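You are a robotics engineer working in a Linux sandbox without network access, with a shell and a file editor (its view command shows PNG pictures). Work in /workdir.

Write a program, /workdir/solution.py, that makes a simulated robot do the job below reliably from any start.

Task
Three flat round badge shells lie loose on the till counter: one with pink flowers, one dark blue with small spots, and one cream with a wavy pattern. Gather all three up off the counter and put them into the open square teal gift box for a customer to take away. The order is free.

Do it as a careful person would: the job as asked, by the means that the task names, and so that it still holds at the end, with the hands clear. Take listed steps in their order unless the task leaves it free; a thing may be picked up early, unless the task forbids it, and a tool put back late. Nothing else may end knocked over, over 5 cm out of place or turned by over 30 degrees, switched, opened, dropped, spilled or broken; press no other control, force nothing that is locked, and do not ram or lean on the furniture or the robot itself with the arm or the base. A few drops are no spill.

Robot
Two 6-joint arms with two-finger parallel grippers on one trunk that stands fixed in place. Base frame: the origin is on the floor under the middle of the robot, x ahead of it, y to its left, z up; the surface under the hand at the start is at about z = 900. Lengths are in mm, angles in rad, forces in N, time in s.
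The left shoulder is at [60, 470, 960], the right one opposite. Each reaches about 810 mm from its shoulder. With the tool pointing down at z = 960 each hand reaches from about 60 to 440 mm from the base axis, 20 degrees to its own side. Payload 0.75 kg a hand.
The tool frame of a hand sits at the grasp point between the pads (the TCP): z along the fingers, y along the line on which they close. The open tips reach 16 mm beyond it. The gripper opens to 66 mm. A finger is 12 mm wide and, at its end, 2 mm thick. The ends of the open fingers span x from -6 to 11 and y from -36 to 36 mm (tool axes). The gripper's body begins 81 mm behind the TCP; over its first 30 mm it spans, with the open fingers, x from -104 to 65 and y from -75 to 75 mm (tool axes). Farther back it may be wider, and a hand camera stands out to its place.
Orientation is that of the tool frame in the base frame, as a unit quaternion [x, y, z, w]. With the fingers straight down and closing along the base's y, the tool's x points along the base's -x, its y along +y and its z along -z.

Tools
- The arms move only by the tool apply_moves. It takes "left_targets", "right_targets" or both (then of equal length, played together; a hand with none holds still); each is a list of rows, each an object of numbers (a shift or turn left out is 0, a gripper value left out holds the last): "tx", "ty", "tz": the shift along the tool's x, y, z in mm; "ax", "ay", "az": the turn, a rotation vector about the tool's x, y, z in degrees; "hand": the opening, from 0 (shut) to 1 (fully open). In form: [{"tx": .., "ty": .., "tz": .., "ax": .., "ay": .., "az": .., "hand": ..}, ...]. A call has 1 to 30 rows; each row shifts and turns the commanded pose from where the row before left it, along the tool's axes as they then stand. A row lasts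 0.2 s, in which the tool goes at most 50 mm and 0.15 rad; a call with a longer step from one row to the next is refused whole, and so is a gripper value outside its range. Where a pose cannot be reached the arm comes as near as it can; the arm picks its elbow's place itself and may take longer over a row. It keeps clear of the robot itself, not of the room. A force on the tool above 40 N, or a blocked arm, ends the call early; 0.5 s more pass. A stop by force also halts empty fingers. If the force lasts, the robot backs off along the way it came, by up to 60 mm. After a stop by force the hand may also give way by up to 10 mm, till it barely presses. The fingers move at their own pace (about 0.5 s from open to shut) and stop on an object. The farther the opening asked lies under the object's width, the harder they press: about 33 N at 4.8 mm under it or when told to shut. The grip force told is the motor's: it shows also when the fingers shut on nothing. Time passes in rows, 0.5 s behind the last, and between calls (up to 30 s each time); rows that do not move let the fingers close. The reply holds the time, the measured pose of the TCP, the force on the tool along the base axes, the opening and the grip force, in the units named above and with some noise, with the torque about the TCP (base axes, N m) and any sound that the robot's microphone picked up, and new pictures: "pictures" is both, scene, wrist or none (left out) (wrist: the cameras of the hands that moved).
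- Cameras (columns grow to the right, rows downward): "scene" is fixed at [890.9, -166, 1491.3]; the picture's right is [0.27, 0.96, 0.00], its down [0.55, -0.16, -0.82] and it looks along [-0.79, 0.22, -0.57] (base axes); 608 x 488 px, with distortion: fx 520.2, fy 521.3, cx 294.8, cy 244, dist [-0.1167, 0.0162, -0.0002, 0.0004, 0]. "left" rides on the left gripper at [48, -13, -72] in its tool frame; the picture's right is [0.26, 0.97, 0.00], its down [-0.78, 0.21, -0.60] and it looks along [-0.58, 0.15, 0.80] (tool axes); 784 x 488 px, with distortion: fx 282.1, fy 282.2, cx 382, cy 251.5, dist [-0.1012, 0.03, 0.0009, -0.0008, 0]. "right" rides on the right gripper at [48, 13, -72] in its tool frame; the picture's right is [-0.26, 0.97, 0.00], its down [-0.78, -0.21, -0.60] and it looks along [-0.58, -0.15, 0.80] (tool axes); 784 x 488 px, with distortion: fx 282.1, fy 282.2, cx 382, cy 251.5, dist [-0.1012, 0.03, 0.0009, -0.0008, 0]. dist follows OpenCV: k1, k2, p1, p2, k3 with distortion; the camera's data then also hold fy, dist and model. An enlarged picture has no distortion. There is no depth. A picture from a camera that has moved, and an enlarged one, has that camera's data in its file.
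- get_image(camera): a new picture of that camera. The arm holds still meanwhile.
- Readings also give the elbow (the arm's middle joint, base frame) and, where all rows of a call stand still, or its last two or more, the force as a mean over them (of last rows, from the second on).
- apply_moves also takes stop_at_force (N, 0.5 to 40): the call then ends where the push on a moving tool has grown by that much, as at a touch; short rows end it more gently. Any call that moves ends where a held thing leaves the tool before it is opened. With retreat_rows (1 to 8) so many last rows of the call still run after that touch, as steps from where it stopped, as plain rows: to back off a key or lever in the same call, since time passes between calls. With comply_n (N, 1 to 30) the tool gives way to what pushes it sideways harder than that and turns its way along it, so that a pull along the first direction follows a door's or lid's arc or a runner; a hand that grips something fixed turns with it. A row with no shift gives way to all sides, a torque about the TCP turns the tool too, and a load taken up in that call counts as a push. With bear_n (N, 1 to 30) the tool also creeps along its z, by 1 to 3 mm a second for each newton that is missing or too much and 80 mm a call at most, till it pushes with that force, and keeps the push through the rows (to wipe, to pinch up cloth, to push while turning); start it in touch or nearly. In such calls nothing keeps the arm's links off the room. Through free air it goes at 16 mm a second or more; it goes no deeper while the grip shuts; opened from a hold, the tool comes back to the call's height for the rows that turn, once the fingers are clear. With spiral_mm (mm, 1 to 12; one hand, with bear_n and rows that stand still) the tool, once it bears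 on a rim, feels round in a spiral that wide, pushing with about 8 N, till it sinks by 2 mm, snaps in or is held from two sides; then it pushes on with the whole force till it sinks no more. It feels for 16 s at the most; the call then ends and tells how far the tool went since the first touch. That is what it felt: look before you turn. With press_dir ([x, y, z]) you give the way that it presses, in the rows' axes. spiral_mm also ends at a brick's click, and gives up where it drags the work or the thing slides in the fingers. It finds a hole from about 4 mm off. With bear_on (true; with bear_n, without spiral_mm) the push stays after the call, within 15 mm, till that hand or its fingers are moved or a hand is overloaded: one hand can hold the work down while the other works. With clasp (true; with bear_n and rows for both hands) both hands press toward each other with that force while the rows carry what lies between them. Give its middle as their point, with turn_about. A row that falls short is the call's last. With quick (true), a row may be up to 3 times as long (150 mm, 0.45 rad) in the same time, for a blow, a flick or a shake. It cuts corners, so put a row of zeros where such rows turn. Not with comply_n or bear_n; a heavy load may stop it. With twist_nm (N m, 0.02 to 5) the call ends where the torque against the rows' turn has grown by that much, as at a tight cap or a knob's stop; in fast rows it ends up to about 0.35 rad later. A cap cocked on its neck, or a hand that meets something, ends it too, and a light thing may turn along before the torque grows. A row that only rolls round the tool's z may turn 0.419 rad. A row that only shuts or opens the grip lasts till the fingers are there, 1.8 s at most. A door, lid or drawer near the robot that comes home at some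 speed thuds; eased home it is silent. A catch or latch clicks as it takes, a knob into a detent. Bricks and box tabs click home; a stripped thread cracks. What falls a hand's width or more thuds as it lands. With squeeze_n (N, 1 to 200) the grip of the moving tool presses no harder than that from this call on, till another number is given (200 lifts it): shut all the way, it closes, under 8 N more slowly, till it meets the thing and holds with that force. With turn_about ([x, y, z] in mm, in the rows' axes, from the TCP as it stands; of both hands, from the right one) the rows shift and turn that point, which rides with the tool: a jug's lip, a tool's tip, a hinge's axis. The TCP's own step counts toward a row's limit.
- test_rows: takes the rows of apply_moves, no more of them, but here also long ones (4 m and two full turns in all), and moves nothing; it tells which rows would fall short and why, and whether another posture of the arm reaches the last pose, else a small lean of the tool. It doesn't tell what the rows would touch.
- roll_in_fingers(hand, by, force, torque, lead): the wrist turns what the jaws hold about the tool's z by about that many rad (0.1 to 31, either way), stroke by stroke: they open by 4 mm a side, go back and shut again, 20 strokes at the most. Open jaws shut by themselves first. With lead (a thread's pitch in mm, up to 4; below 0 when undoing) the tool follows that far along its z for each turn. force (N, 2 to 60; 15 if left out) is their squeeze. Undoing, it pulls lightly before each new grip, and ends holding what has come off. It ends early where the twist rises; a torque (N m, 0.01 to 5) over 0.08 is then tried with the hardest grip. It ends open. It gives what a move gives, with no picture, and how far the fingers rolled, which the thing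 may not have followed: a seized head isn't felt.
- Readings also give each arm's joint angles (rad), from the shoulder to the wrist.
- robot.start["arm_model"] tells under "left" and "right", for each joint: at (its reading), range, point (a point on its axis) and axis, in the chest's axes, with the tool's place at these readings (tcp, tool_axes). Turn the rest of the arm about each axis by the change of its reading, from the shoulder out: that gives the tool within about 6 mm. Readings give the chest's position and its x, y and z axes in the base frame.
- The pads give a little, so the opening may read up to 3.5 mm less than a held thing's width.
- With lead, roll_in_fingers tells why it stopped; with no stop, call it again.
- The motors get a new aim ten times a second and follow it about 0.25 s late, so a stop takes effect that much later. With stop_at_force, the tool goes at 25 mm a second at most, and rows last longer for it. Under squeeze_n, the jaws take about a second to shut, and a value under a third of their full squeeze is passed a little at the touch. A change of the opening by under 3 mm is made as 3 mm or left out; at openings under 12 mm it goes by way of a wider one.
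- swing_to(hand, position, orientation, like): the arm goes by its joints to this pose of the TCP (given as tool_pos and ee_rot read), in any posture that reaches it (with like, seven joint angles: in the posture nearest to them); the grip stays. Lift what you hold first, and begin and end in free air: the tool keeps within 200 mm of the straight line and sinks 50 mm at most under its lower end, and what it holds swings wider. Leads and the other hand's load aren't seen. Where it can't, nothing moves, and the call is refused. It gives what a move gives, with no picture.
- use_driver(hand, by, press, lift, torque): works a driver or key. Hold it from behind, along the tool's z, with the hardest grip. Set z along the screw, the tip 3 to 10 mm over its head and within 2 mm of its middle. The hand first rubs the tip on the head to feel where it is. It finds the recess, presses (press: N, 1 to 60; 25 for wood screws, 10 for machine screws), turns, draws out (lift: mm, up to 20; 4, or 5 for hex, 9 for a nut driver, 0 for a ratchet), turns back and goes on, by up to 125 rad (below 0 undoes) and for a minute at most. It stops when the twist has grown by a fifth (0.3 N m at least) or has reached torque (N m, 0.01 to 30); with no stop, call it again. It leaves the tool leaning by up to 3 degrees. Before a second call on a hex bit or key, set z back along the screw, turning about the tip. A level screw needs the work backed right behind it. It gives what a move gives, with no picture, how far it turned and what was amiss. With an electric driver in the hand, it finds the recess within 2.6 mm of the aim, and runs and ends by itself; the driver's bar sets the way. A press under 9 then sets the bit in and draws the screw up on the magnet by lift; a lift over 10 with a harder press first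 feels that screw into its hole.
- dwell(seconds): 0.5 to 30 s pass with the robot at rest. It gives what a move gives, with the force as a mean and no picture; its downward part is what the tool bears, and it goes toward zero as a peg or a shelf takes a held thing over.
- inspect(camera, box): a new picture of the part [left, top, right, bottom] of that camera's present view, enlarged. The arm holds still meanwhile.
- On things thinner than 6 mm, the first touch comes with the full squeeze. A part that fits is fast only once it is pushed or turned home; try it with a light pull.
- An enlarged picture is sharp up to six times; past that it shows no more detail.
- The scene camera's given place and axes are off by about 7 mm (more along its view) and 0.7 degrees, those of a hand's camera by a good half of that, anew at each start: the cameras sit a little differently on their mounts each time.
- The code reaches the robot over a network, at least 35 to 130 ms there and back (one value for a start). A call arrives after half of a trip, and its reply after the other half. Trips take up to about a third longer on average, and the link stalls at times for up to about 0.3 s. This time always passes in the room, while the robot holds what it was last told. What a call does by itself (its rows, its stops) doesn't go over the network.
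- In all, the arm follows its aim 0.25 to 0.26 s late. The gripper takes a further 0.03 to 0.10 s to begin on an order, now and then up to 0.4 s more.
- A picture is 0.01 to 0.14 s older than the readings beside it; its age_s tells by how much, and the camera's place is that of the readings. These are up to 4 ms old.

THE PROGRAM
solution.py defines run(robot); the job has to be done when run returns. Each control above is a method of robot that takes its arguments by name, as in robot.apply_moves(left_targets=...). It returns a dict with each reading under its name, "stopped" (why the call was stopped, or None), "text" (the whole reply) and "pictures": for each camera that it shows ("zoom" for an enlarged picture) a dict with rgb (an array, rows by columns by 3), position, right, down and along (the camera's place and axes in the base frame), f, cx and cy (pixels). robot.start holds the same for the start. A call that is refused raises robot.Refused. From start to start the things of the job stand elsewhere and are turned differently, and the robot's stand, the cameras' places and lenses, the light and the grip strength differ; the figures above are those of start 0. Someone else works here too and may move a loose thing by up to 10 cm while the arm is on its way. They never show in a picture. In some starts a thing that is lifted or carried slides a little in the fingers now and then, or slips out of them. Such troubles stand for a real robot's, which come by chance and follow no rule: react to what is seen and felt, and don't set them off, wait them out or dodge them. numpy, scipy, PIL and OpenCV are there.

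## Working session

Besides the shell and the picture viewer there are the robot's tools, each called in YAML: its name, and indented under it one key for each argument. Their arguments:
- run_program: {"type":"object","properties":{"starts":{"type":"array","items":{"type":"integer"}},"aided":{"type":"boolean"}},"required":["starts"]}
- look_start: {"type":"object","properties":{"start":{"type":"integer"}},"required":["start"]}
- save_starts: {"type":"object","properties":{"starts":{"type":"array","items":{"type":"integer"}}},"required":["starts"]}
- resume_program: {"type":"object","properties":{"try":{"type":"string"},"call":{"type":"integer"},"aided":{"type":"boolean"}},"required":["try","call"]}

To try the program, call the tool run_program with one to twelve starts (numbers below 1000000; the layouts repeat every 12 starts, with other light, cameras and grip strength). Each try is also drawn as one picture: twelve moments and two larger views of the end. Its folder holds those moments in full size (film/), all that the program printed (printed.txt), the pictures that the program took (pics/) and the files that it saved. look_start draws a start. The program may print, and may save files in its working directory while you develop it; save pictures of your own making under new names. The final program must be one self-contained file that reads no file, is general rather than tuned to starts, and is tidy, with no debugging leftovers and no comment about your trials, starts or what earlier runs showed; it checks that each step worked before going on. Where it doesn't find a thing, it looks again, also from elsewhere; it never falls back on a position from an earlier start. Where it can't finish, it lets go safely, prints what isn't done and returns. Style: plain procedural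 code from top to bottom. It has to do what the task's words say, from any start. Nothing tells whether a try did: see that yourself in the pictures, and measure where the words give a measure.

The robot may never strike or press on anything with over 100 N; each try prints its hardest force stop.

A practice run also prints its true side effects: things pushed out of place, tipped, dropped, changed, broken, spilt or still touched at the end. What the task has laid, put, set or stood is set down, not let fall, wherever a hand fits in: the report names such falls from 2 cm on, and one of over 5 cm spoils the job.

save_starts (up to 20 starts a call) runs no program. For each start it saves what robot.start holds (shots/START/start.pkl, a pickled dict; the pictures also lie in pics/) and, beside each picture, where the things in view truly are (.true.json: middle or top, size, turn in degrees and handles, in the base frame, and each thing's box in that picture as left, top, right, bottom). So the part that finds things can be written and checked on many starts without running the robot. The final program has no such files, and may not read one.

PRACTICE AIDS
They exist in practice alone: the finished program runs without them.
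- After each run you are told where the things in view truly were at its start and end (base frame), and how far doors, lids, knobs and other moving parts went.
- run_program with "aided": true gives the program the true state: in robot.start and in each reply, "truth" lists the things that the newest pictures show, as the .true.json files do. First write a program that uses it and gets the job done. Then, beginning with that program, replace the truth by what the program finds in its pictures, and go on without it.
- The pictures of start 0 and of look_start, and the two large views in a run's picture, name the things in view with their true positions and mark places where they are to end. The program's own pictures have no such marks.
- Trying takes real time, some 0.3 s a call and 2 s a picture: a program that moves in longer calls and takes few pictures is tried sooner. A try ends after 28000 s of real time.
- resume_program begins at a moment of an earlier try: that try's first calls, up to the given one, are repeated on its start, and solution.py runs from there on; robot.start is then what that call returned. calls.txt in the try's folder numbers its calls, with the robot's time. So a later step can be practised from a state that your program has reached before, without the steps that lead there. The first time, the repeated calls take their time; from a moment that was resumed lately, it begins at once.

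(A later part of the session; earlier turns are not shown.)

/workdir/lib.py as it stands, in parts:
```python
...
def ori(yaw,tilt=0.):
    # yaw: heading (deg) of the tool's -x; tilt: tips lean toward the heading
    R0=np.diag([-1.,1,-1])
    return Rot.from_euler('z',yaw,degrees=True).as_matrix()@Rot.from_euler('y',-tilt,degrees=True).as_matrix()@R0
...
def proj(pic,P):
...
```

View /workdir/v/t.png

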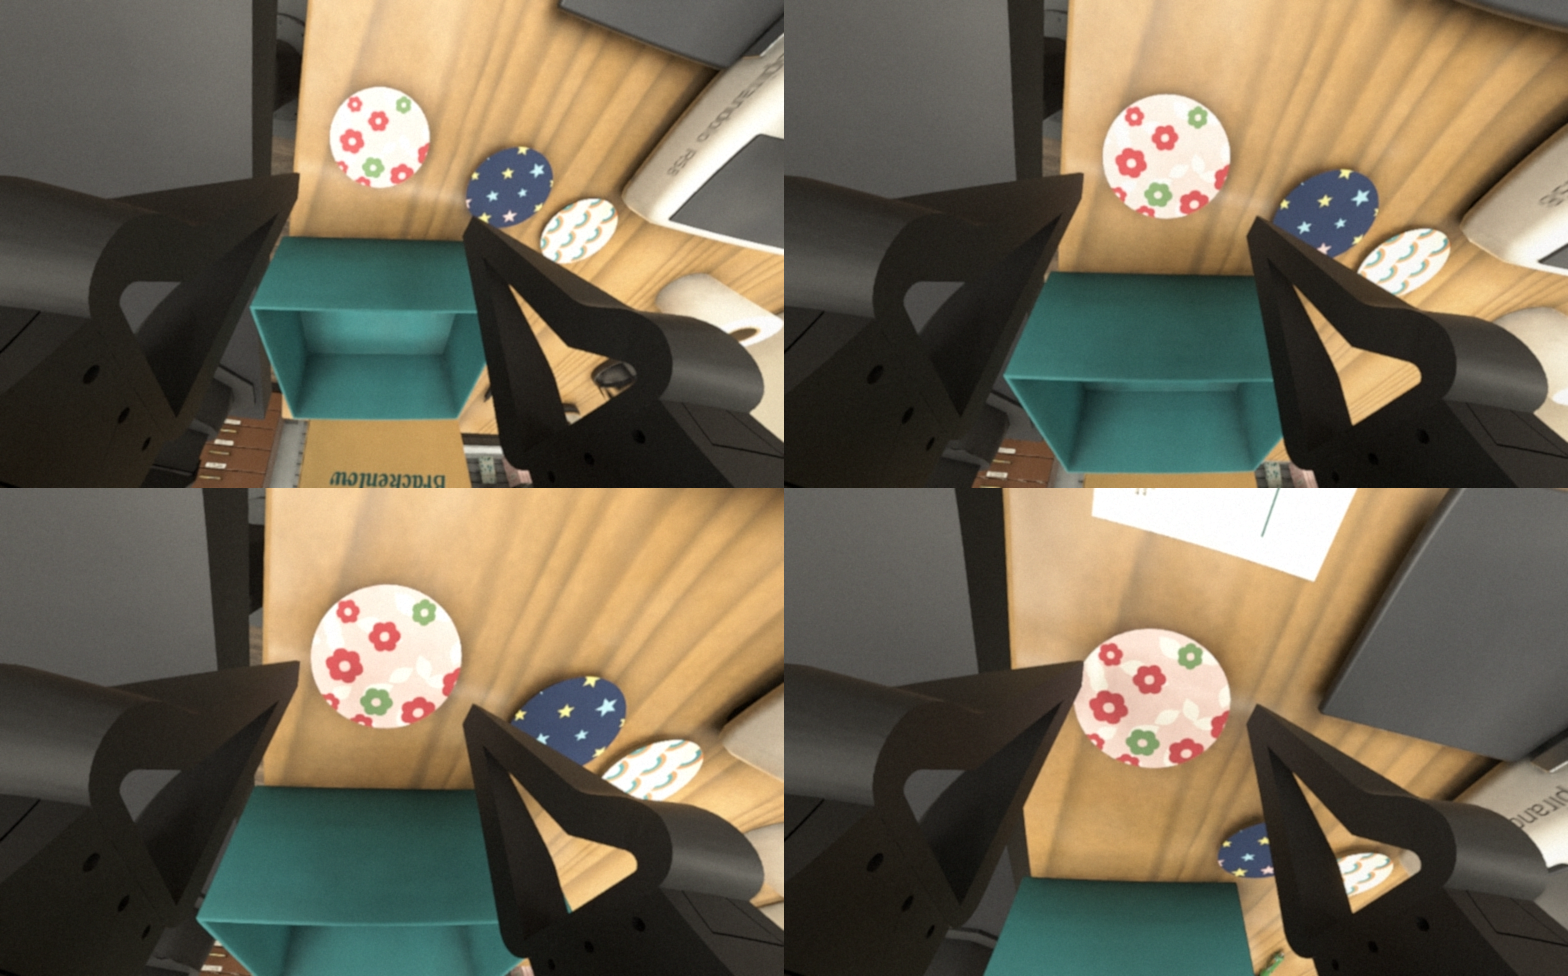

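View /workdir/v/t2.png

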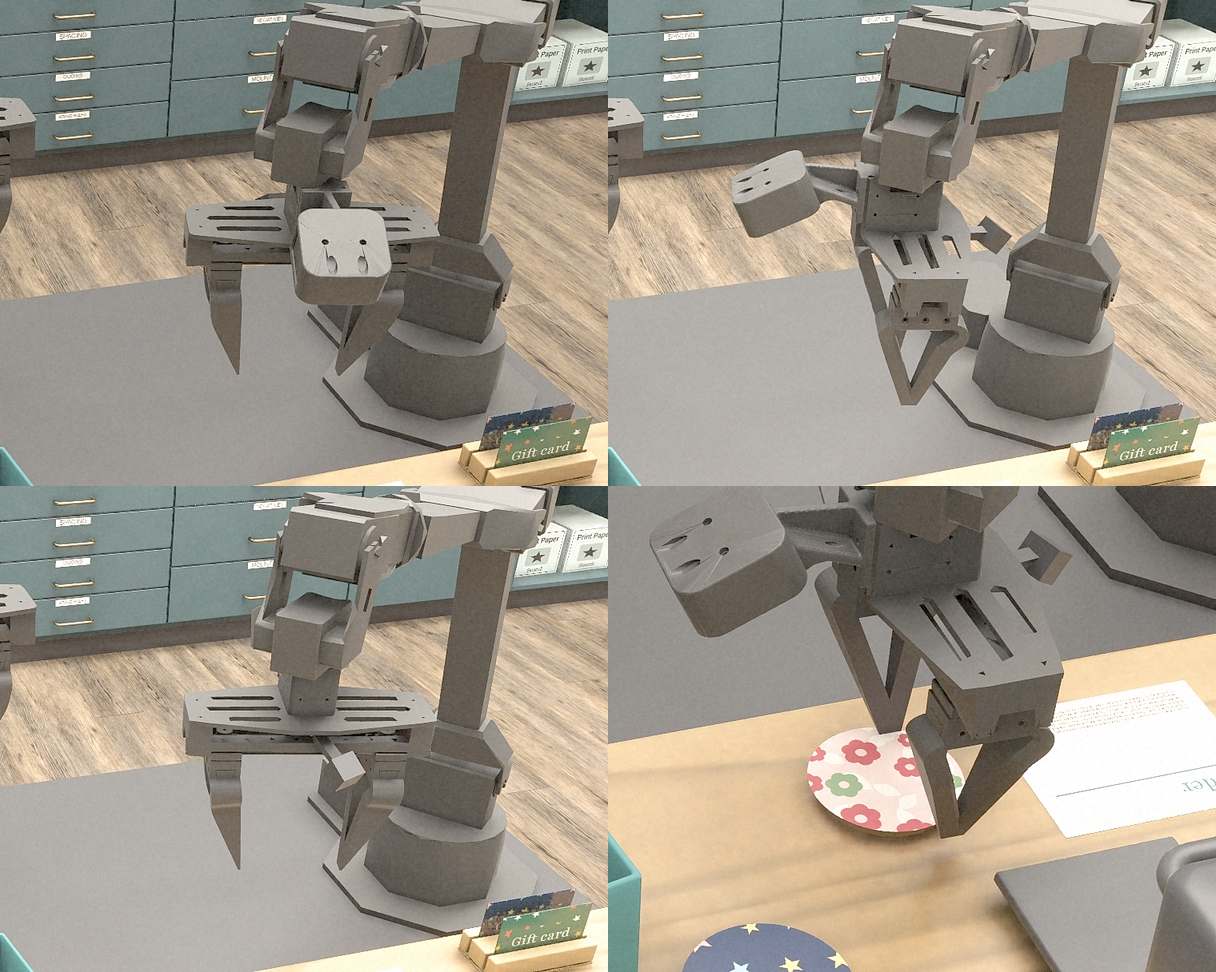

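```bash
cd /workdir; python3 -c "
import numpy as np,cv2
from PIL import Image
d='runs/003_start0/'
ims=[np.array(Image.open(d+n).convert('RGB')) for n in ('pics/018_scene.png','film/05_19s.png','film/06_20s.png','film/07_20s.png','pics/019_scene.png','pics/020_scene.png')]
print([i.shape for i in ims])
c=[cv2.resize(i[230:360,290:450],None,fx=3,fy=3,interpolation=cv2.INTER_CUBIC) for i in ims]
Image.fromarray(np.vstack([np.hstack(c[:3]),np.hstack(c[3:])])).save('v/t.png')
import pickle
s,log=pickle.load(open(d+'log.pkl','rb'))
for t,r in log:
    if 'left_joint angles' in r: print(t,r['left_joint angles'],[x['centre'] for x in r.get('truth',[]) if isinstance(x,dict) and x['name']=='badge blank'][:1])
print(log[-1][1].keys())
"
```

```text
[(488, 608, 3), (400, 640, 3), (400, 640, 3), (400, 640, 3), (488, 608, 3), (488, 608, 3)]
still [0.871, 0.192, 0.0, 0.955, 0.0, 2.004, 0.869] [[287.0, 71.0, 903.0]]
still [0.871, 0.192, 0.0, 0.955, 0.0, 2.004, 0.869] [[287.0, 71.0, 903.0]]
still [0.871, 0.192, 0.0, 0.955, 0.0, 2.004, 0.869] [[287.0, 71.0, 903.0]]
swing [0.869, 0.229, 0.0, 1.138, 0.0, 1.784, 0.529] [[287.0, 71.0, 903.0]]
still [0.869, 0.229, 0.0, 1.141, 0.0, 1.78, 0.527] [[287.0, 71.0, 903.0]]
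front [0.869, 0.229, 0.0, 1.147, -0.002, 1.775, 0.586] [[287.0, 71.0, 903.0]]
side [0.869, 0.23, 0.0, 1.148, 0.0, 1.772, -0.974] [[287.0, 71.0, 903.0]]
back [0.869, 0.23, 0.0, 1.15, 0.0, 1.772, -2.548] [[287.0, 71.0, 903.0]]
a [0.867, 0.234, 0.0, 1.147, 0.002, 1.777, -0.712] [[287.0, 71.0, 903.0]]
b [1.049, 0.353, 0.0, 1.227, 0.0, 1.569, -0.522] [[287.0, 71.0, 903.0]]
c [1.052, 0.37, 0.0, 1.361, 0.0, 1.415, -0.52] [[287.0, 71.0, 903.0]]
d [1.052, 0.391, 0.0, 1.415, 0.0, 1.342, -0.518] [[287.0, 76.0, 904.0]]
e [0.915, 0.206, 0.0, 1.742, 0.0, 1.232, -0.656] [[293.0, 148.0, 903.0]]
touch [0.913, 0.202, 0.0, 1.778, 0.0, 1.175, -0.66] [[293.0, 149.0, 904.0]]
still [0.913, 0.202, 0.0, 1.778, 0.0, 1.176, -0.66] [[293.0, 149.0, 903.0]]
up [0.913, 0.202, 0.0, 1.778, 0.0, 1.178, -0.66] [[293.0, 149.0, 903.0]]
up [0.913, 0.202, 0.0, 1.778, 0.0, 1.185, -0.66] [[293.0, 149.0, 903.0]]
up [0.913, 0.202, 0.0, 1.777, 0.0, 1.192, -0.66] [[293.0, 149.0, 903.0]]
up [0.913, 0.202, 0.0, 1.775, 0.0, 1.196, -0.66] [[293.0, 149.0, 903.0]]
up [0.915, 0.154, 0.0, 1.553, 0.0, 1.48, -0.66] [[293.0, 149.0, 903.0]]
dict_keys(['stopped', 'text', 'time', 'left_tool_pos', 'left_ee_rot', 'left_force', 'left_ft_torque', 'left_opening', 'left_grip_force', 'left_joint angles', 'left_elbow', 'right_tool_pos', 'right_ee_rot', 'right_force', 'right_ft_torque', 'right_opening', 'right_grip_force', 'right_joint angles', 'right_elbow', "left joints allow a turn about the tool's z of", 'chest position', 'chest axes', 'truth', 'pictures'])
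```

View /workdir/v/t.png

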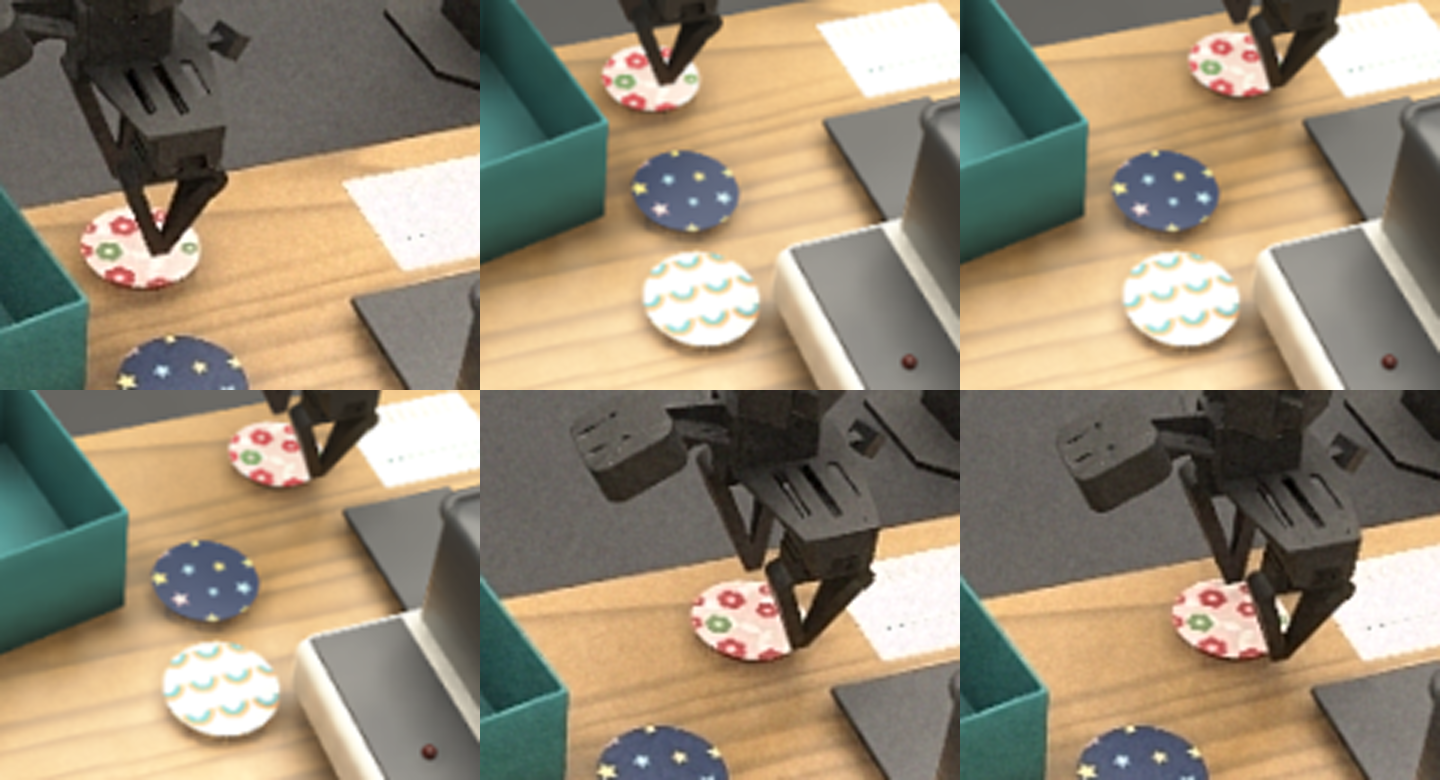

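```bash
cd /workdir; python3 -c "
import numpy as np,cv2
from PIL import Image
d='runs/003_start0/pics/'
L=lambda n:np.array(Image.open(d+n+'.png').convert('RGB'))
a=L('004_zoom'); b=cv2.resize(L('021_zoom')[210:372,170:373],(608,486),interpolation=cv2.INTER_CUBIC)
Image.fromarray(np.hstack([a,b])).save('v/t.png')
"
```

```text
(no output)
```

View /workdir/v/t.png

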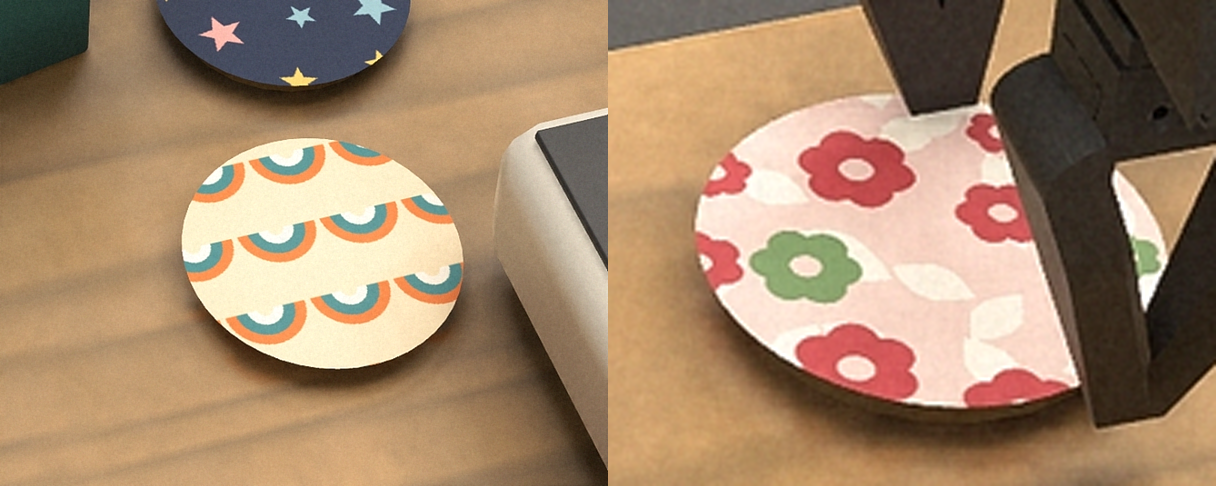

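```bash
cd /workdir
cat > dev.py <<'EOF'
import numpy as np, pickle, json, cv2
from PIL import Image
np.set_printoptions(precision=2,suppress=True,linewidth=200)
def start(i): return pickle.load(open(f'/workdir/shots/{i}/start.pkl','rb'))
def truth(i):
    T={}
    for c in ('scene','left','right'):
        for t in json.load(open(f'/workdir/shots/{i}/pics/000_{c}.true.json'))['things']:
            T[(t['name'],tuple(t['centre']))]=t
    return list(T.values())
def named(T,n): return [t for t in T if t['name']==n]
def sheet(ims,cols,name='t'):
    h=max(i.shape[0] for i in ims); w=max(i.shape[1] for i in ims)
    rows=-(-len(ims)//cols); out=np.zeros((rows*h,cols*w,3),np.uint8)
    for k,i in enumerate(ims):
        if i.ndim==2: i=np.dstack([i]*3)
        out[k//cols*h:k//cols*h+i.shape[0],k%cols*w:k%cols*w+i.shape[1]]=np.clip(i,0,255)
    Image.fromarray(out).save(f'/workdir/v/{name}.png')
EOF
python3 -c "
from dev import *
from lib import proj
ims=[]
for i in range(40):
    s=start(i); p=s['pictures']['scene']
    row=[]
    for t in sorted(named(truth(i),'badge blank'),key=lambda t:t['centre']):
        g=np.arange(-48,48)+.5
        X,Y=np.meshgrid(g+t['centre'][0],g+t['centre'][1],indexing='ij')
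        uv=proj(p,np.c_[X.ravel(),Y.ravel(),np.full(X.size,905)]).astype(np.float32).reshape(96,96,2)
        row.append(cv2.remap(p['rgb'],uv[...,0],uv[...,1],cv2.INTER_LINEAR))
    im=np.hstack(row); cv2.putText(im,str(i),(2,12),0,.45,(0,0,0),1); ims.append(im)
sheet(ims,5)
"
```

```text
(no output)
```

View /workdir/v/t.png

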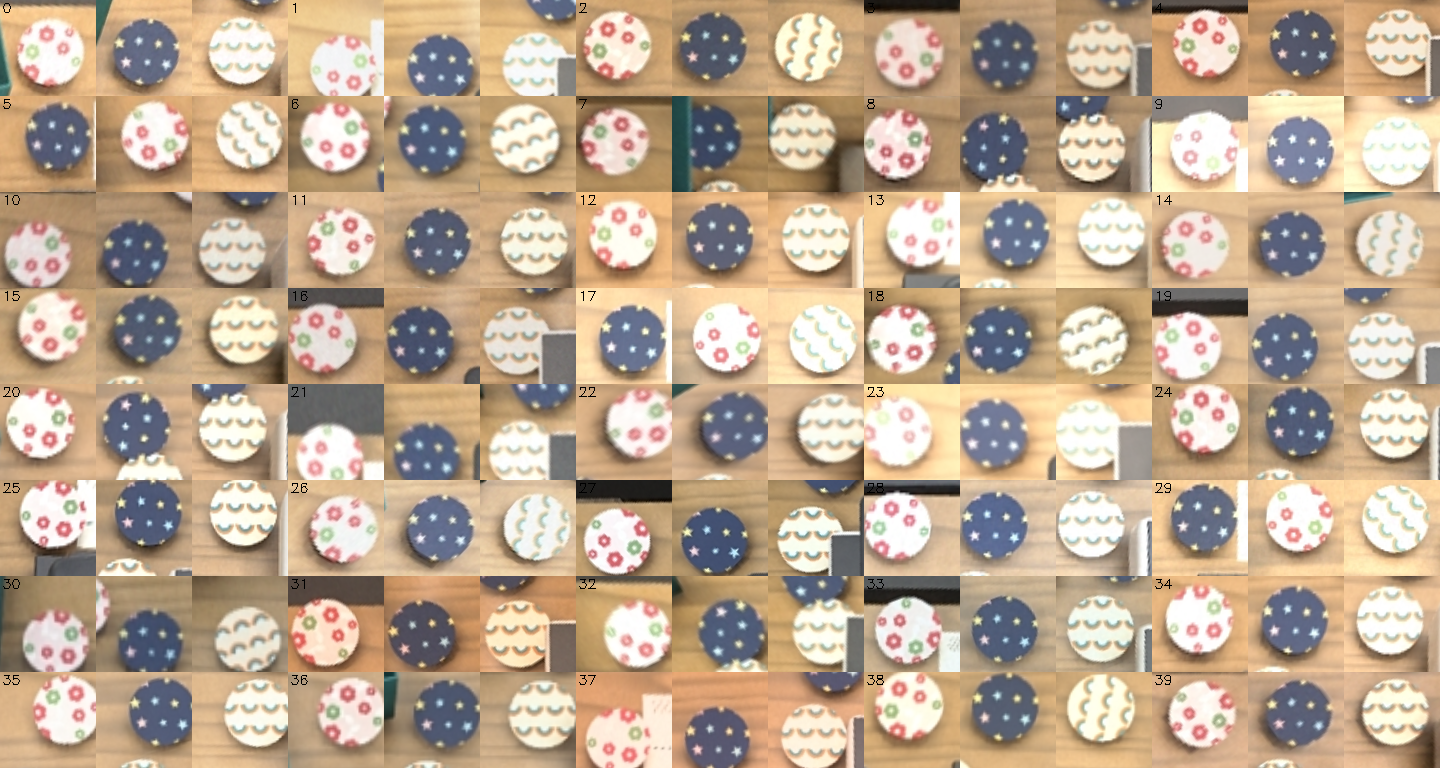

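```bash
cd /workdir; cat >> dev.py <<'EOF'
from scipy.optimize import least_squares
from scipy.spatial.transform import Rotation as Rot
from lib import proj
def moved(p,x):
    R=Rot.from_rotvec(x[3:6]).as_matrix(); q=dict(p)
    q['position']=p['position']+x[:3]
    for k in('right','down','along'): q[k]=R@p[k]
    return q
def corners(t):
    s=np.array(t['size'])/2; c=np.array([[a,b,d] for a in(-1,1) for b in(-1,1) for d in(-1,1)])*s
    P=Rot.from_euler('z',t['yaw'],degrees=True).apply(c)+t['centre']
    P[:,2]=np.where(c[:,2]<0,*t['foot_top_z']); return P
def bbox(p,P):
    uv=proj(p,P); return np.r_[uv.min(0),uv.max(0)]
EOF
python3 -c "
from dev import *
for i in (0,2,5,8):
    s=start(i); p=s['pictures']['scene']; T=json.load(open(f'shots/{i}/pics/000_scene.true.json'))['things']
    U=[t for t in T if t['name'] in('open gift box','order card','gift card holder','gift card')]
    f=lambda x:np.concatenate([bbox(moved(p,x),corners(t))-t['box'] for t in U]+[x[:3]/20,x[3:]/.03])
    r=least_squares(f,np.zeros(6),x_scale=[1,1,1,.001,.001,.001]); print(i,r.x[:3],np.degrees(r.x[3:]),r.fun)
    q=moved(p,r.x); a=np.linspace(0,6.283,100)
    for t in named(T,'badge blank'):
        C=np.vstack([np.c_[29*np.cos(a)+t['centre'][0],29*np.sin(a)+t['centre'][1],0*a+z] for z in(900,907)])
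        print('   ',t['box'],bbox(q,corners(t)),bbox(q,C))
"
```

```text
0 [ 3.55 -3.35  1.72] [0.12 0.27 0.32] [ 0.51 -0.94  0.28 -0.3   0.16 -0.99  0.58 -0.44 -1.92 -0.77  0.15  5.83 -1.72 -0.68  0.52  6.39 -0.35 -8.1   1.6  -0.    0.18 -0.17  0.09  0.07  0.16  0.19]
    [316, 299, 355, 327] [316.81 298.5  353.88 327.82] [318.4  299.83 353.21 326.36]
    [329, 342, 373, 376] [326.91 339.63 376.31 377.85] [331.92 342.77 370.4  374.29]
    [334, 383, 381, 422] [331.2  380.32 385.2  424.86] [336.72 384.04 378.65 420.61]
2 [-12.81   0.5   -5.51] [ 0.67 -0.84  0.04] [ 0.35 -0.47  0.04 -0.27 -0.04 -0.71  0.51 -0.64 -1.51 -0.89  0.03  4.75 -1.17 -0.9   0.89  3.98 -0.1  -4.65  0.86 -0.1  -0.64  0.02 -0.28  0.39 -0.49  0.02]
    [343, 246, 380, 277] [339.19 242.42 384.   281.26] [344.84 246.68 378.02 276.64]
    [338, 298, 378, 335] [333.05 294.71 381.65 339.39] [339.5  300.08 374.91 333.58]
    [331, 355, 374, 396] [328.12 352.65 376.07 398.45] [333.   356.79 370.65 393.98]
5 [ 3.98 -0.79 14.2 ] [-0.63 -0.61  0.03] [-0.28  0.12  0.53  1.75  1.14 -0.88  0.27 -2.07 -1.75 -1.9   0.25  7.86 -1.53 -1.46  0.22  2.54  0.82 -3.19  0.31 -2.75  0.2  -0.04  0.71 -0.37 -0.36  0.02]
    [291, 308, 325, 332] [290.32 306.9  326.45 335.59] [293.87 309.51 322.48 332.77]
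    [385, 317, 418, 343] [383.54 314.96 419.91 345.46] [387.21 318.14 416.66 342.02]
    [280, 361, 316, 390] [278.31 359.77 319.59 395.1 ] [283.05 363.6  314.42 390.94]
8 [-14.73  10.63   8.04] [-0.47 -0.53 -0.61] [ 0.6  -0.7   0.06 -0.36  0.16 -0.91  0.83 -0.75 -1.55 -1.97  0.6   5.9  -1.33 -1.62  0.46  5.53 -0.45 -4.77  0.55 -0.36 -0.74  0.53  0.4  -0.27 -0.31 -0.35]
    [318, 286, 351, 309] [319.99 287.08 350.33 308.51] [320.52 287.21 349.24 308.38]
    [331, 325, 366, 351] [330.54 325.04 366.8  351.93] [332.76 326.21 363.96 350.66]
    [344, 347, 381, 375] [342.97 346.33 381.73 375.7 ] [345.72 347.79 378.33 374.11]
```

```bash
cd /workdir; python3 -c "
from dev import *
a=np.linspace(0,6.283,100)
def circ(c,r,z): return np.c_[r*np.cos(a)+c[0],r*np.sin(a)+c[1],0*a+z]
res=[]
for i in range(40):
    s=start(i); p=s['pictures']['scene']; T=json.load(open(f'shots/{i}/pics/000_scene.true.json'))['things']
    U=[t for t in T if t['name'] in('open gift box','order card')]; B=named(T,'badge blank')
    def f(x):
        q=moved(p,x)
        return np.concatenate([bbox(q,corners(t))-t['box']+x[8:10][[0,1,0,1]] for t in U]+[bbox(q,circ(t['centre'],x[6],x[7]))-t['box']+x[8:10][[0,1,0,1]] for t in B]+[x[:3]/20,x[3:6]/.03,x[8:10]])
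    r=least_squares(f,np.r_[np.zeros(6),32,905,0,0],x_scale=[1,1,1,.001,.001,.001,1,1,1,1]); res.append([*r.x[6:8],np.sqrt(np.mean(r.fun**2))])
res=np.array(res); print(res.mean(0),res.std(0))
"
```

```text
[ 33.77 905.38   0.74] [1.21 7.07 0.97]
```

```bash
cd /workdir; cat > vis.py <<'EOF'
import numpy as np, cv2
from scipy import ndimage
from scipy.optimize import least_squares
from scipy.spatial.transform import Rotation
FACE_R=32.5; FACE_Z=905.
def make_view(pic):
    axes=np.column_stack([pic['right'],pic['down'],pic['along']])
    return dict(rgb=np.asarray(pic['rgb'],np.float32),pos=np.array(pic['position'],float),
                axes=Rotation.from_matrix(axes).as_matrix(),
                focal=np.array([pic['f'],pic.get('fy',pic['f'])]),mid=np.array([pic['cx'],pic['cy']]),
                dist=np.array(pic.get('dist',np.zeros(5)),float))
def project(view,points):
    p=(np.asarray(points,float)-view['pos'])@view['axes']
    depth=np.maximum(p[...,2],1e-3)
    x,y=p[...,0]/depth,p[...,1]/depth
    r2=np.minimum(x*x+y*y,4.)
    k1,k2,p1,p2,k3=view['dist']
    g=1+r2*(k1+r2*(k2+r2*k3))
    uv=np.stack([x*g+2*p1*x*y+p2*(r2+2*x*x),y*g+p1*(r2+2*y*y)+2*p2*x*y],-1)
    return np.clip(uv*view['focal']+view['mid'],-1e4,1e4)
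def rays(view,uv):
    k=np.array([[view['focal'][0],0,view['mid'][0]],[0,view['focal'][1],view['mid'][1]],[0,0,1]])
    xy=cv2.undistortPoints(np.asarray(uv,float).reshape(-1,1,2),k,view['dist']).reshape(-1,2)
    d=np.column_stack([xy,np.ones(len(xy))])@view['axes'].T
    return d/np.linalg.norm(d,axis=1,keepdims=True)
def sample(image,uv):
    flat=uv.reshape(-1,uv.shape[-2],2).astype(np.float32)
    out=cv2.remap(image,flat,None,cv2.INTER_LINEAR,borderMode=cv2.BORDER_REPLICATE)
    return out.reshape(uv.shape[:-1]+image.shape[2:])
def in_picture(view,uv,border=2):
    h,w=view['rgb'].shape[:2]
    return (uv[...,0]>border)&(uv[...,0]<w-1-border)&(uv[...,1]>border)&(uv[...,1]<h-1-border)
def top_view(view,z,lo,hi,step):
    x,y=np.meshgrid(np.arange(lo[0],hi[0],step),np.arange(lo[1],hi[1],step),indexing='ij')
    pts=np.dstack([x,y,np.full(x.shape,z)])
    uv=project(view,pts)
    return sample(view['rgb'],uv),in_picture(view,uv),pts
def opponent(rgb):
    l=np.log(rgb+25.)
    return np.stack([l.mean(-1),1.5*(l[...,0]-l[...,1]),1.5*(l[...,1]-l[...,2])],-1).astype(np.float32)
def ring_score(top,valid,radius):
    o=cv2.GaussianBlur(opponent(top),(0,0),1.)
    gx,gy=np.gradient(o,axis=(0,1))
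    xx,xy,yy=[(a*b).sum(-1)*valid for a,b in((gx,gx),(gx,gy),(gy,gy))]
    norm=xx+yy+0.025**2
    c2,s2=(xx-yy)/norm,2*xy/norm
    n=int(radius+5); u,v=np.mgrid[-n:n+1,-n:n+1]
    w=np.exp(-.5*((np.hypot(u,v)-radius)/.8)**2); w/=w.sum(); a=2*np.arctan2(v,u)
    return cv2.filter2D(c2,-1,w*np.cos(a),borderType=cv2.BORDER_CONSTANT)+cv2.filter2D(s2,-1,w*np.sin(a),borderType=cv2.BORDER_CONSTANT)
EOF
cat > t1.py <<'EOF'
from dev import *
from vis import *
rows=[];ims=[]
for i in range(40):
    s=start(i); B=np.array([t['centre'] for t in named(truth(i),'badge blank')])
    for c in('scene','left','right'):
        v=make_view(s['pictures'][c]); step=1.5
        top,valid,pts=top_view(v,FACE_Z,(150,-400),(720,480),step)
        sc=np.max([ring_score(top,valid,FACE_R*k/step) for k in((1,) if c=='scene' else (.92,1,1.08))],0)
        pk=np.argwhere((sc==ndimage.maximum_filter(sc,15))&(sc>.25)&valid)
        for a,b in pk:
            d=np.linalg.norm(B[:,:2]-pts[a,b,:2],axis=1)
            m=(np.linalg.norm(pts-pts[a,b],axis=2)<.85*FACE_R)&valid
            rows.append(dict(i=i,c=c,sc=sc[a,b],d=d.min(),px=top[m],p=pts[a,b],off=pts[a,b,:2]-B[d.argmin(),:2],im=np.pad(top,((30,30),(30,30),(0,0)))[a:a+60,b:b+60]))
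pickle.dump(rows,open('v/cands.pkl','wb'))
print(len(rows))
for c in('scene','left','right'):
    R=[r for r in rows if r['c']==c]
    print(c,'near',np.percentile([r['sc'] for r in R if r['d']<22],[0,5,25,50,100]),sum(r['d']<22 for r in R),'far',np.percentile([r['sc'] for r in R if r['d']>45],[50,90,99,100]),sum(r['d']>45 for r in R))
rows.sort(key=lambda r:-r['sc'])
sheet([r['im'] for r in rows[:400]],25)
print([round(float(r['sc']),2) for r in rows[:400:25]])
EOF
time python3 t1.py
```

```text
bash:  1540 Killed                     python3 t1.py

real	0m31.638s
user	0m8.948s
sys	0m13.473s
```

View /workdir/v/t.png

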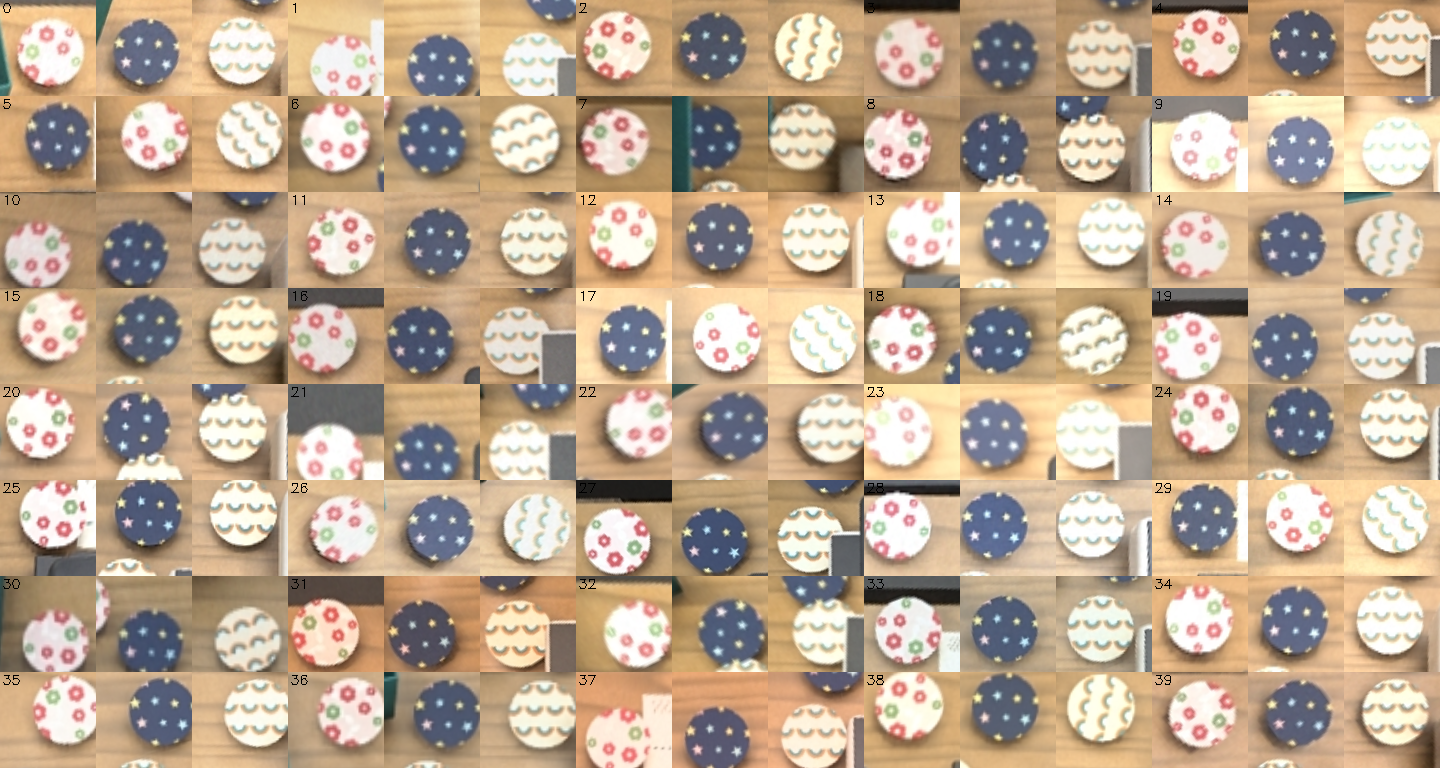

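```bash
cd /workdir; free -m | head -2; sed -i 's/\[a:a+60,b:b+60\]))/[a:a+60,b:b+60].copy()))/; s/p=pts\[a,b\],/p=pts[a,b].copy(),/' t1.py; time python3 t1.py
```

```text
               total        used        free      shared  buff/cache   available
Mem:            3984         262        3812          13          67        3722
5382
scene near [0.47 0.57 0.64 0.7  0.82] 117 far [0.29 0.39 0.63 0.86] 1599
left near [0.25 0.28 0.61 0.76 0.88] 94 far [0.3  0.38 0.51 0.92] 2180
right near [0.27 0.31 0.45 0.64 0.89] 56 far [0.3  0.42 0.56 0.89] 1252
[0.92, 0.84, 0.82, 0.8, 0.77, 0.75, 0.73, 0.71, 0.69, 0.65, 0.61, 0.57, 0.54, 0.52, 0.49, 0.48]
real	0m48.045s
user	0m44.263s
sys	0m3.581s
```

View /workdir/v/t.png

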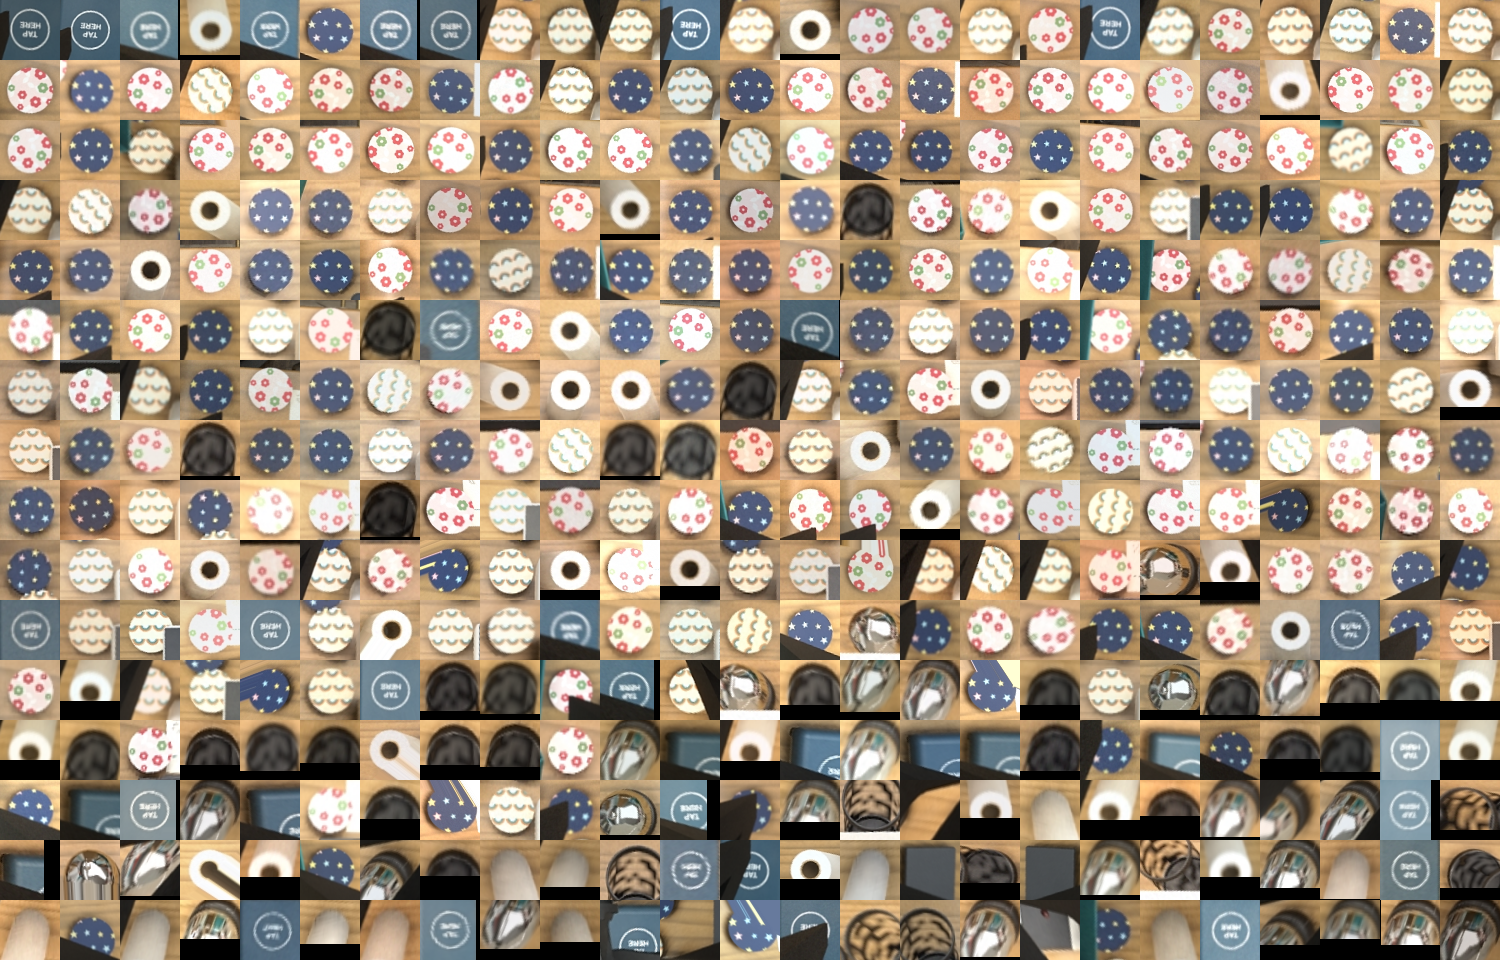

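```bash
cd /workdir; cat >> dev.py <<'EOF'
def badges(i):
    for j in range(i%12,40,12):
        B=named(json.load(open(f'/workdir/shots/{j}/pics/000_scene.true.json'))['things'],'badge blank')
        if len(B)==3: return np.array([t['centre'] for t in B])
EOF
cat > t2.py <<'EOF'
from dev import *
from vis import *
rows=pickle.load(open('v/cands.pkl','rb'))
BB={i:badges(i) for i in range(12)}
u,v=np.mgrid[-30:30,-30:30]*1.5; rr=np.hypot(u,v)/FACE_R; an=np.arctan2(v,u)
def feats(im):
    o=opponent(im); ins=rr<.85
    px=o[ins]; ground=np.median(px,0); d=px-ground
    red=d[:,1]-d[:,2]*.5; teal=-d[:,1]
    out=o[(rr>1.12)&(rr<1.35)]
    differs=np.median(np.linalg.norm(out-ground,axis=1))
    fine=cv2.GaussianBlur(o,(0,0),.7)-cv2.GaussianBlur(o,(0,0),3)
    spots=(fine[...,0]==ndimage.maximum_filter(fine[...,0],5))&(fine[...,0]>.1)&ins
    return [ground[0],ground[1],ground[2],np.percentile(red,90),np.percentile(teal,95),np.percentile(d[:,0],10),np.percentile(d[:,0],98),differs,spots.sum(),fine[ins][:,1].std(),ground[0]-np.median(out[:,0]),np.percentile(d[:,0],85)]
names='lum rg gb red90 teal95 l10 l98 differs spots fine_rg lighter l85'.split()
G={k:[] for k in(0,1,2,'x')}
for r in rows:
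    if r['sc']<.42: continue
    d=np.linalg.norm(BB[r['i']%12][:,:2]-r['p'][:2],axis=1)
    k=int(d.argmin()) if d.min()<32 else 'x' if d.min()>60 else None
    if k is not None: G[k].append(feats(r['im']))
for n,name in enumerate(names):
    print(name.ljust(8),*[str(np.percentile(np.array(G[k])[:,n],[0,5,50,95,100]))for k in G])
print({k:len(G[k]) for k in G})
EOF
python3 t2.py
```

```text
lum      [5.43 5.5  5.6  5.63 5.63] [4.1  4.58 4.77 4.96 5.1 ] [5.35 5.49 5.58 5.62 5.63] [3.94 4.33 4.99 5.58 5.63]
rg       [-0.03 -0.01  0.03  0.11  0.18] [-0.24 -0.2  -0.14 -0.    0.13] [-0.04 -0.02  0.01  0.1   0.11] [-0.78 -0.3   0.04  0.31  0.46]
gb       [-0.04 -0.01  0.01  0.09  0.15] [-0.47 -0.4  -0.31 -0.2   0.15] [0.01 0.03 0.1  0.19 0.27] [-0.25 -0.13  0.07  0.51  0.69]
red90    [0.22 0.37 0.58 0.74 0.82] [0.02 0.02 0.03 0.06 0.08] [0.01 0.01 0.06 0.13 0.15] [0.01 0.01 0.04 0.13 0.35]
teal95   [0.04 0.08 0.15 0.22 0.25] [0.02 0.03 0.06 0.1  0.35] [0.01 0.03 0.09 0.13 0.17] [0.   0.01 0.04 0.38 0.59]
l10      [-1.4  -0.45 -0.36 -0.21 -0.14] [-0.6  -0.5  -0.03 -0.02 -0.01] [-1.38 -1.32 -0.28 -0.17 -0.08] [-2.35 -1.86 -0.31 -0.03 -0.01]
l98      [0.   0.   0.02 0.06 0.07] [0.52 0.59 0.69 0.79 1.19] [0.01 0.01 0.03 0.11 0.2 ] [0.   0.02 0.22 0.76 1.4 ]
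differs  [0.42 0.45 0.57 0.71 0.76] [0.7  0.73 0.88 0.99 1.04] [0.35 0.41 0.62 0.82 0.89] [0.03 0.08 0.47 0.9  1.51]
spots    [ 0.  0.  4.  9. 10.] [1.   4.35 6.   8.   9.  ] [ 0.   0.   3.5  8.  11. ] [ 0.  0.  6. 17. 25.]
fine_rg  [0.05 0.08 0.12 0.15 0.17] [0.02 0.02 0.03 0.04 0.05] [0.01 0.03 0.04 0.06 0.07] [0.   0.01 0.03 0.07 0.14]
lighter  [0.17 0.24 0.4  0.55 0.6 ] [-0.87 -0.46 -0.35 -0.26 -0.2 ] [0.15 0.23 0.46 0.7  0.81] [-0.77 -0.44  0.13  0.51  1.5 ]
l85      [0.   0.   0.01 0.03 0.05] [0.02 0.04 0.15 0.24 0.53] [0.01 0.01 0.02 0.11 0.18] [0.   0.01 0.15 0.56 1.12]
{0: 98, 1: 88, 2: 68, 'x': 328}
```

```bash
cd /workdir; cat > solution.py <<'EOF'
import sys,os; sys.path.insert(0,'/workdir')
from lib import *
def run(robot):
    log=[]; s=robot.start; cmd={}
    def L(tag,r,h):
        log.append((tag,h,cmd[h],r)); return r
    def go(h,p,R,tag,step=25,**k):
        p=np.array(p,float)
        rw=rows(*cmd[h],p,R,step); cmd[h]=(p,R)
        if 'hand' in k:
            rw[0]['hand']=k.pop('hand'); rw+=[{}]*3
        return L(tag,robot.apply_moves(**{h+'_targets':rw},**k),h)
    def swing(h,p,R):
        cmd[h]=(np.array(p,float),R)
        L('swing',robot.swing_to(hand=h,position=list(map(float,p)),orientation=list(Rot.from_matrix(R).as_quat())),h)
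    B=np.array([t['centre'] for t in s['truth'] if t['name']=='badge blank']); print(B)
    b=B[np.argmin(np.linalg.norm(B[:,:2]-[390,60],axis=1))][:2]
    swing('right',[200,-250,1200],ori(55))
    for h,yaw,park in(('left',-50,[230,300,1200]),('right',58,[200,-250,1200])):
        tilt=0 if h=='left' else 20
        if h=='right': go(h,[280,-90,1150],ori(yaw,tilt),'via')
        swing(h,[*b,1080],ori(yaw,tilt))
        for z in(1060,1010):
            go(h,[*b,z],ori(yaw,tilt),'view',pictures='wrist')
        for op in(1,.55,.1):
            go(h,[*b,1010],ori(yaw,tilt),'open',hand=op)
            L('tips',robot.inspect(camera=h,box=[250,120,530,294]),h)
        go(h,[*b,1010],ori(yaw,tilt),'open',hand=1)
        go(h,[*b,1040],ori(yaw+40,tilt),'view',pictures='wrist')
        go(h,[*b,1040],ori(yaw-40,tilt),'view',pictures='wrist')
        go(h,[*b,1040],ori(yaw,tilt+15),'view',pictures='wrist')
        c=np.array([*b,1050.]); R=ori(yaw,tilt); go(h,c,R,'back')
        rad=np.array([np.cos(np.radians(yaw)),np.sin(np.radians(yaw)),0]); tan=np.array([-rad[1],rad[0],0])
        for name,d in(('z',np.array([0,0,1.])),('rad',-rad),('tan',tan)):
            for a in(4,8,14,20,30,26,22,16,10,0):
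                go(h,c+a*d,R,name)
        go(h,[*b,1150],ori(yaw,tilt),'up')
        swing(h,park,ori(yaw))
    pickle.dump((s,log),open('log.pkl','wb'))
EOF
```

```text
(no output)
```

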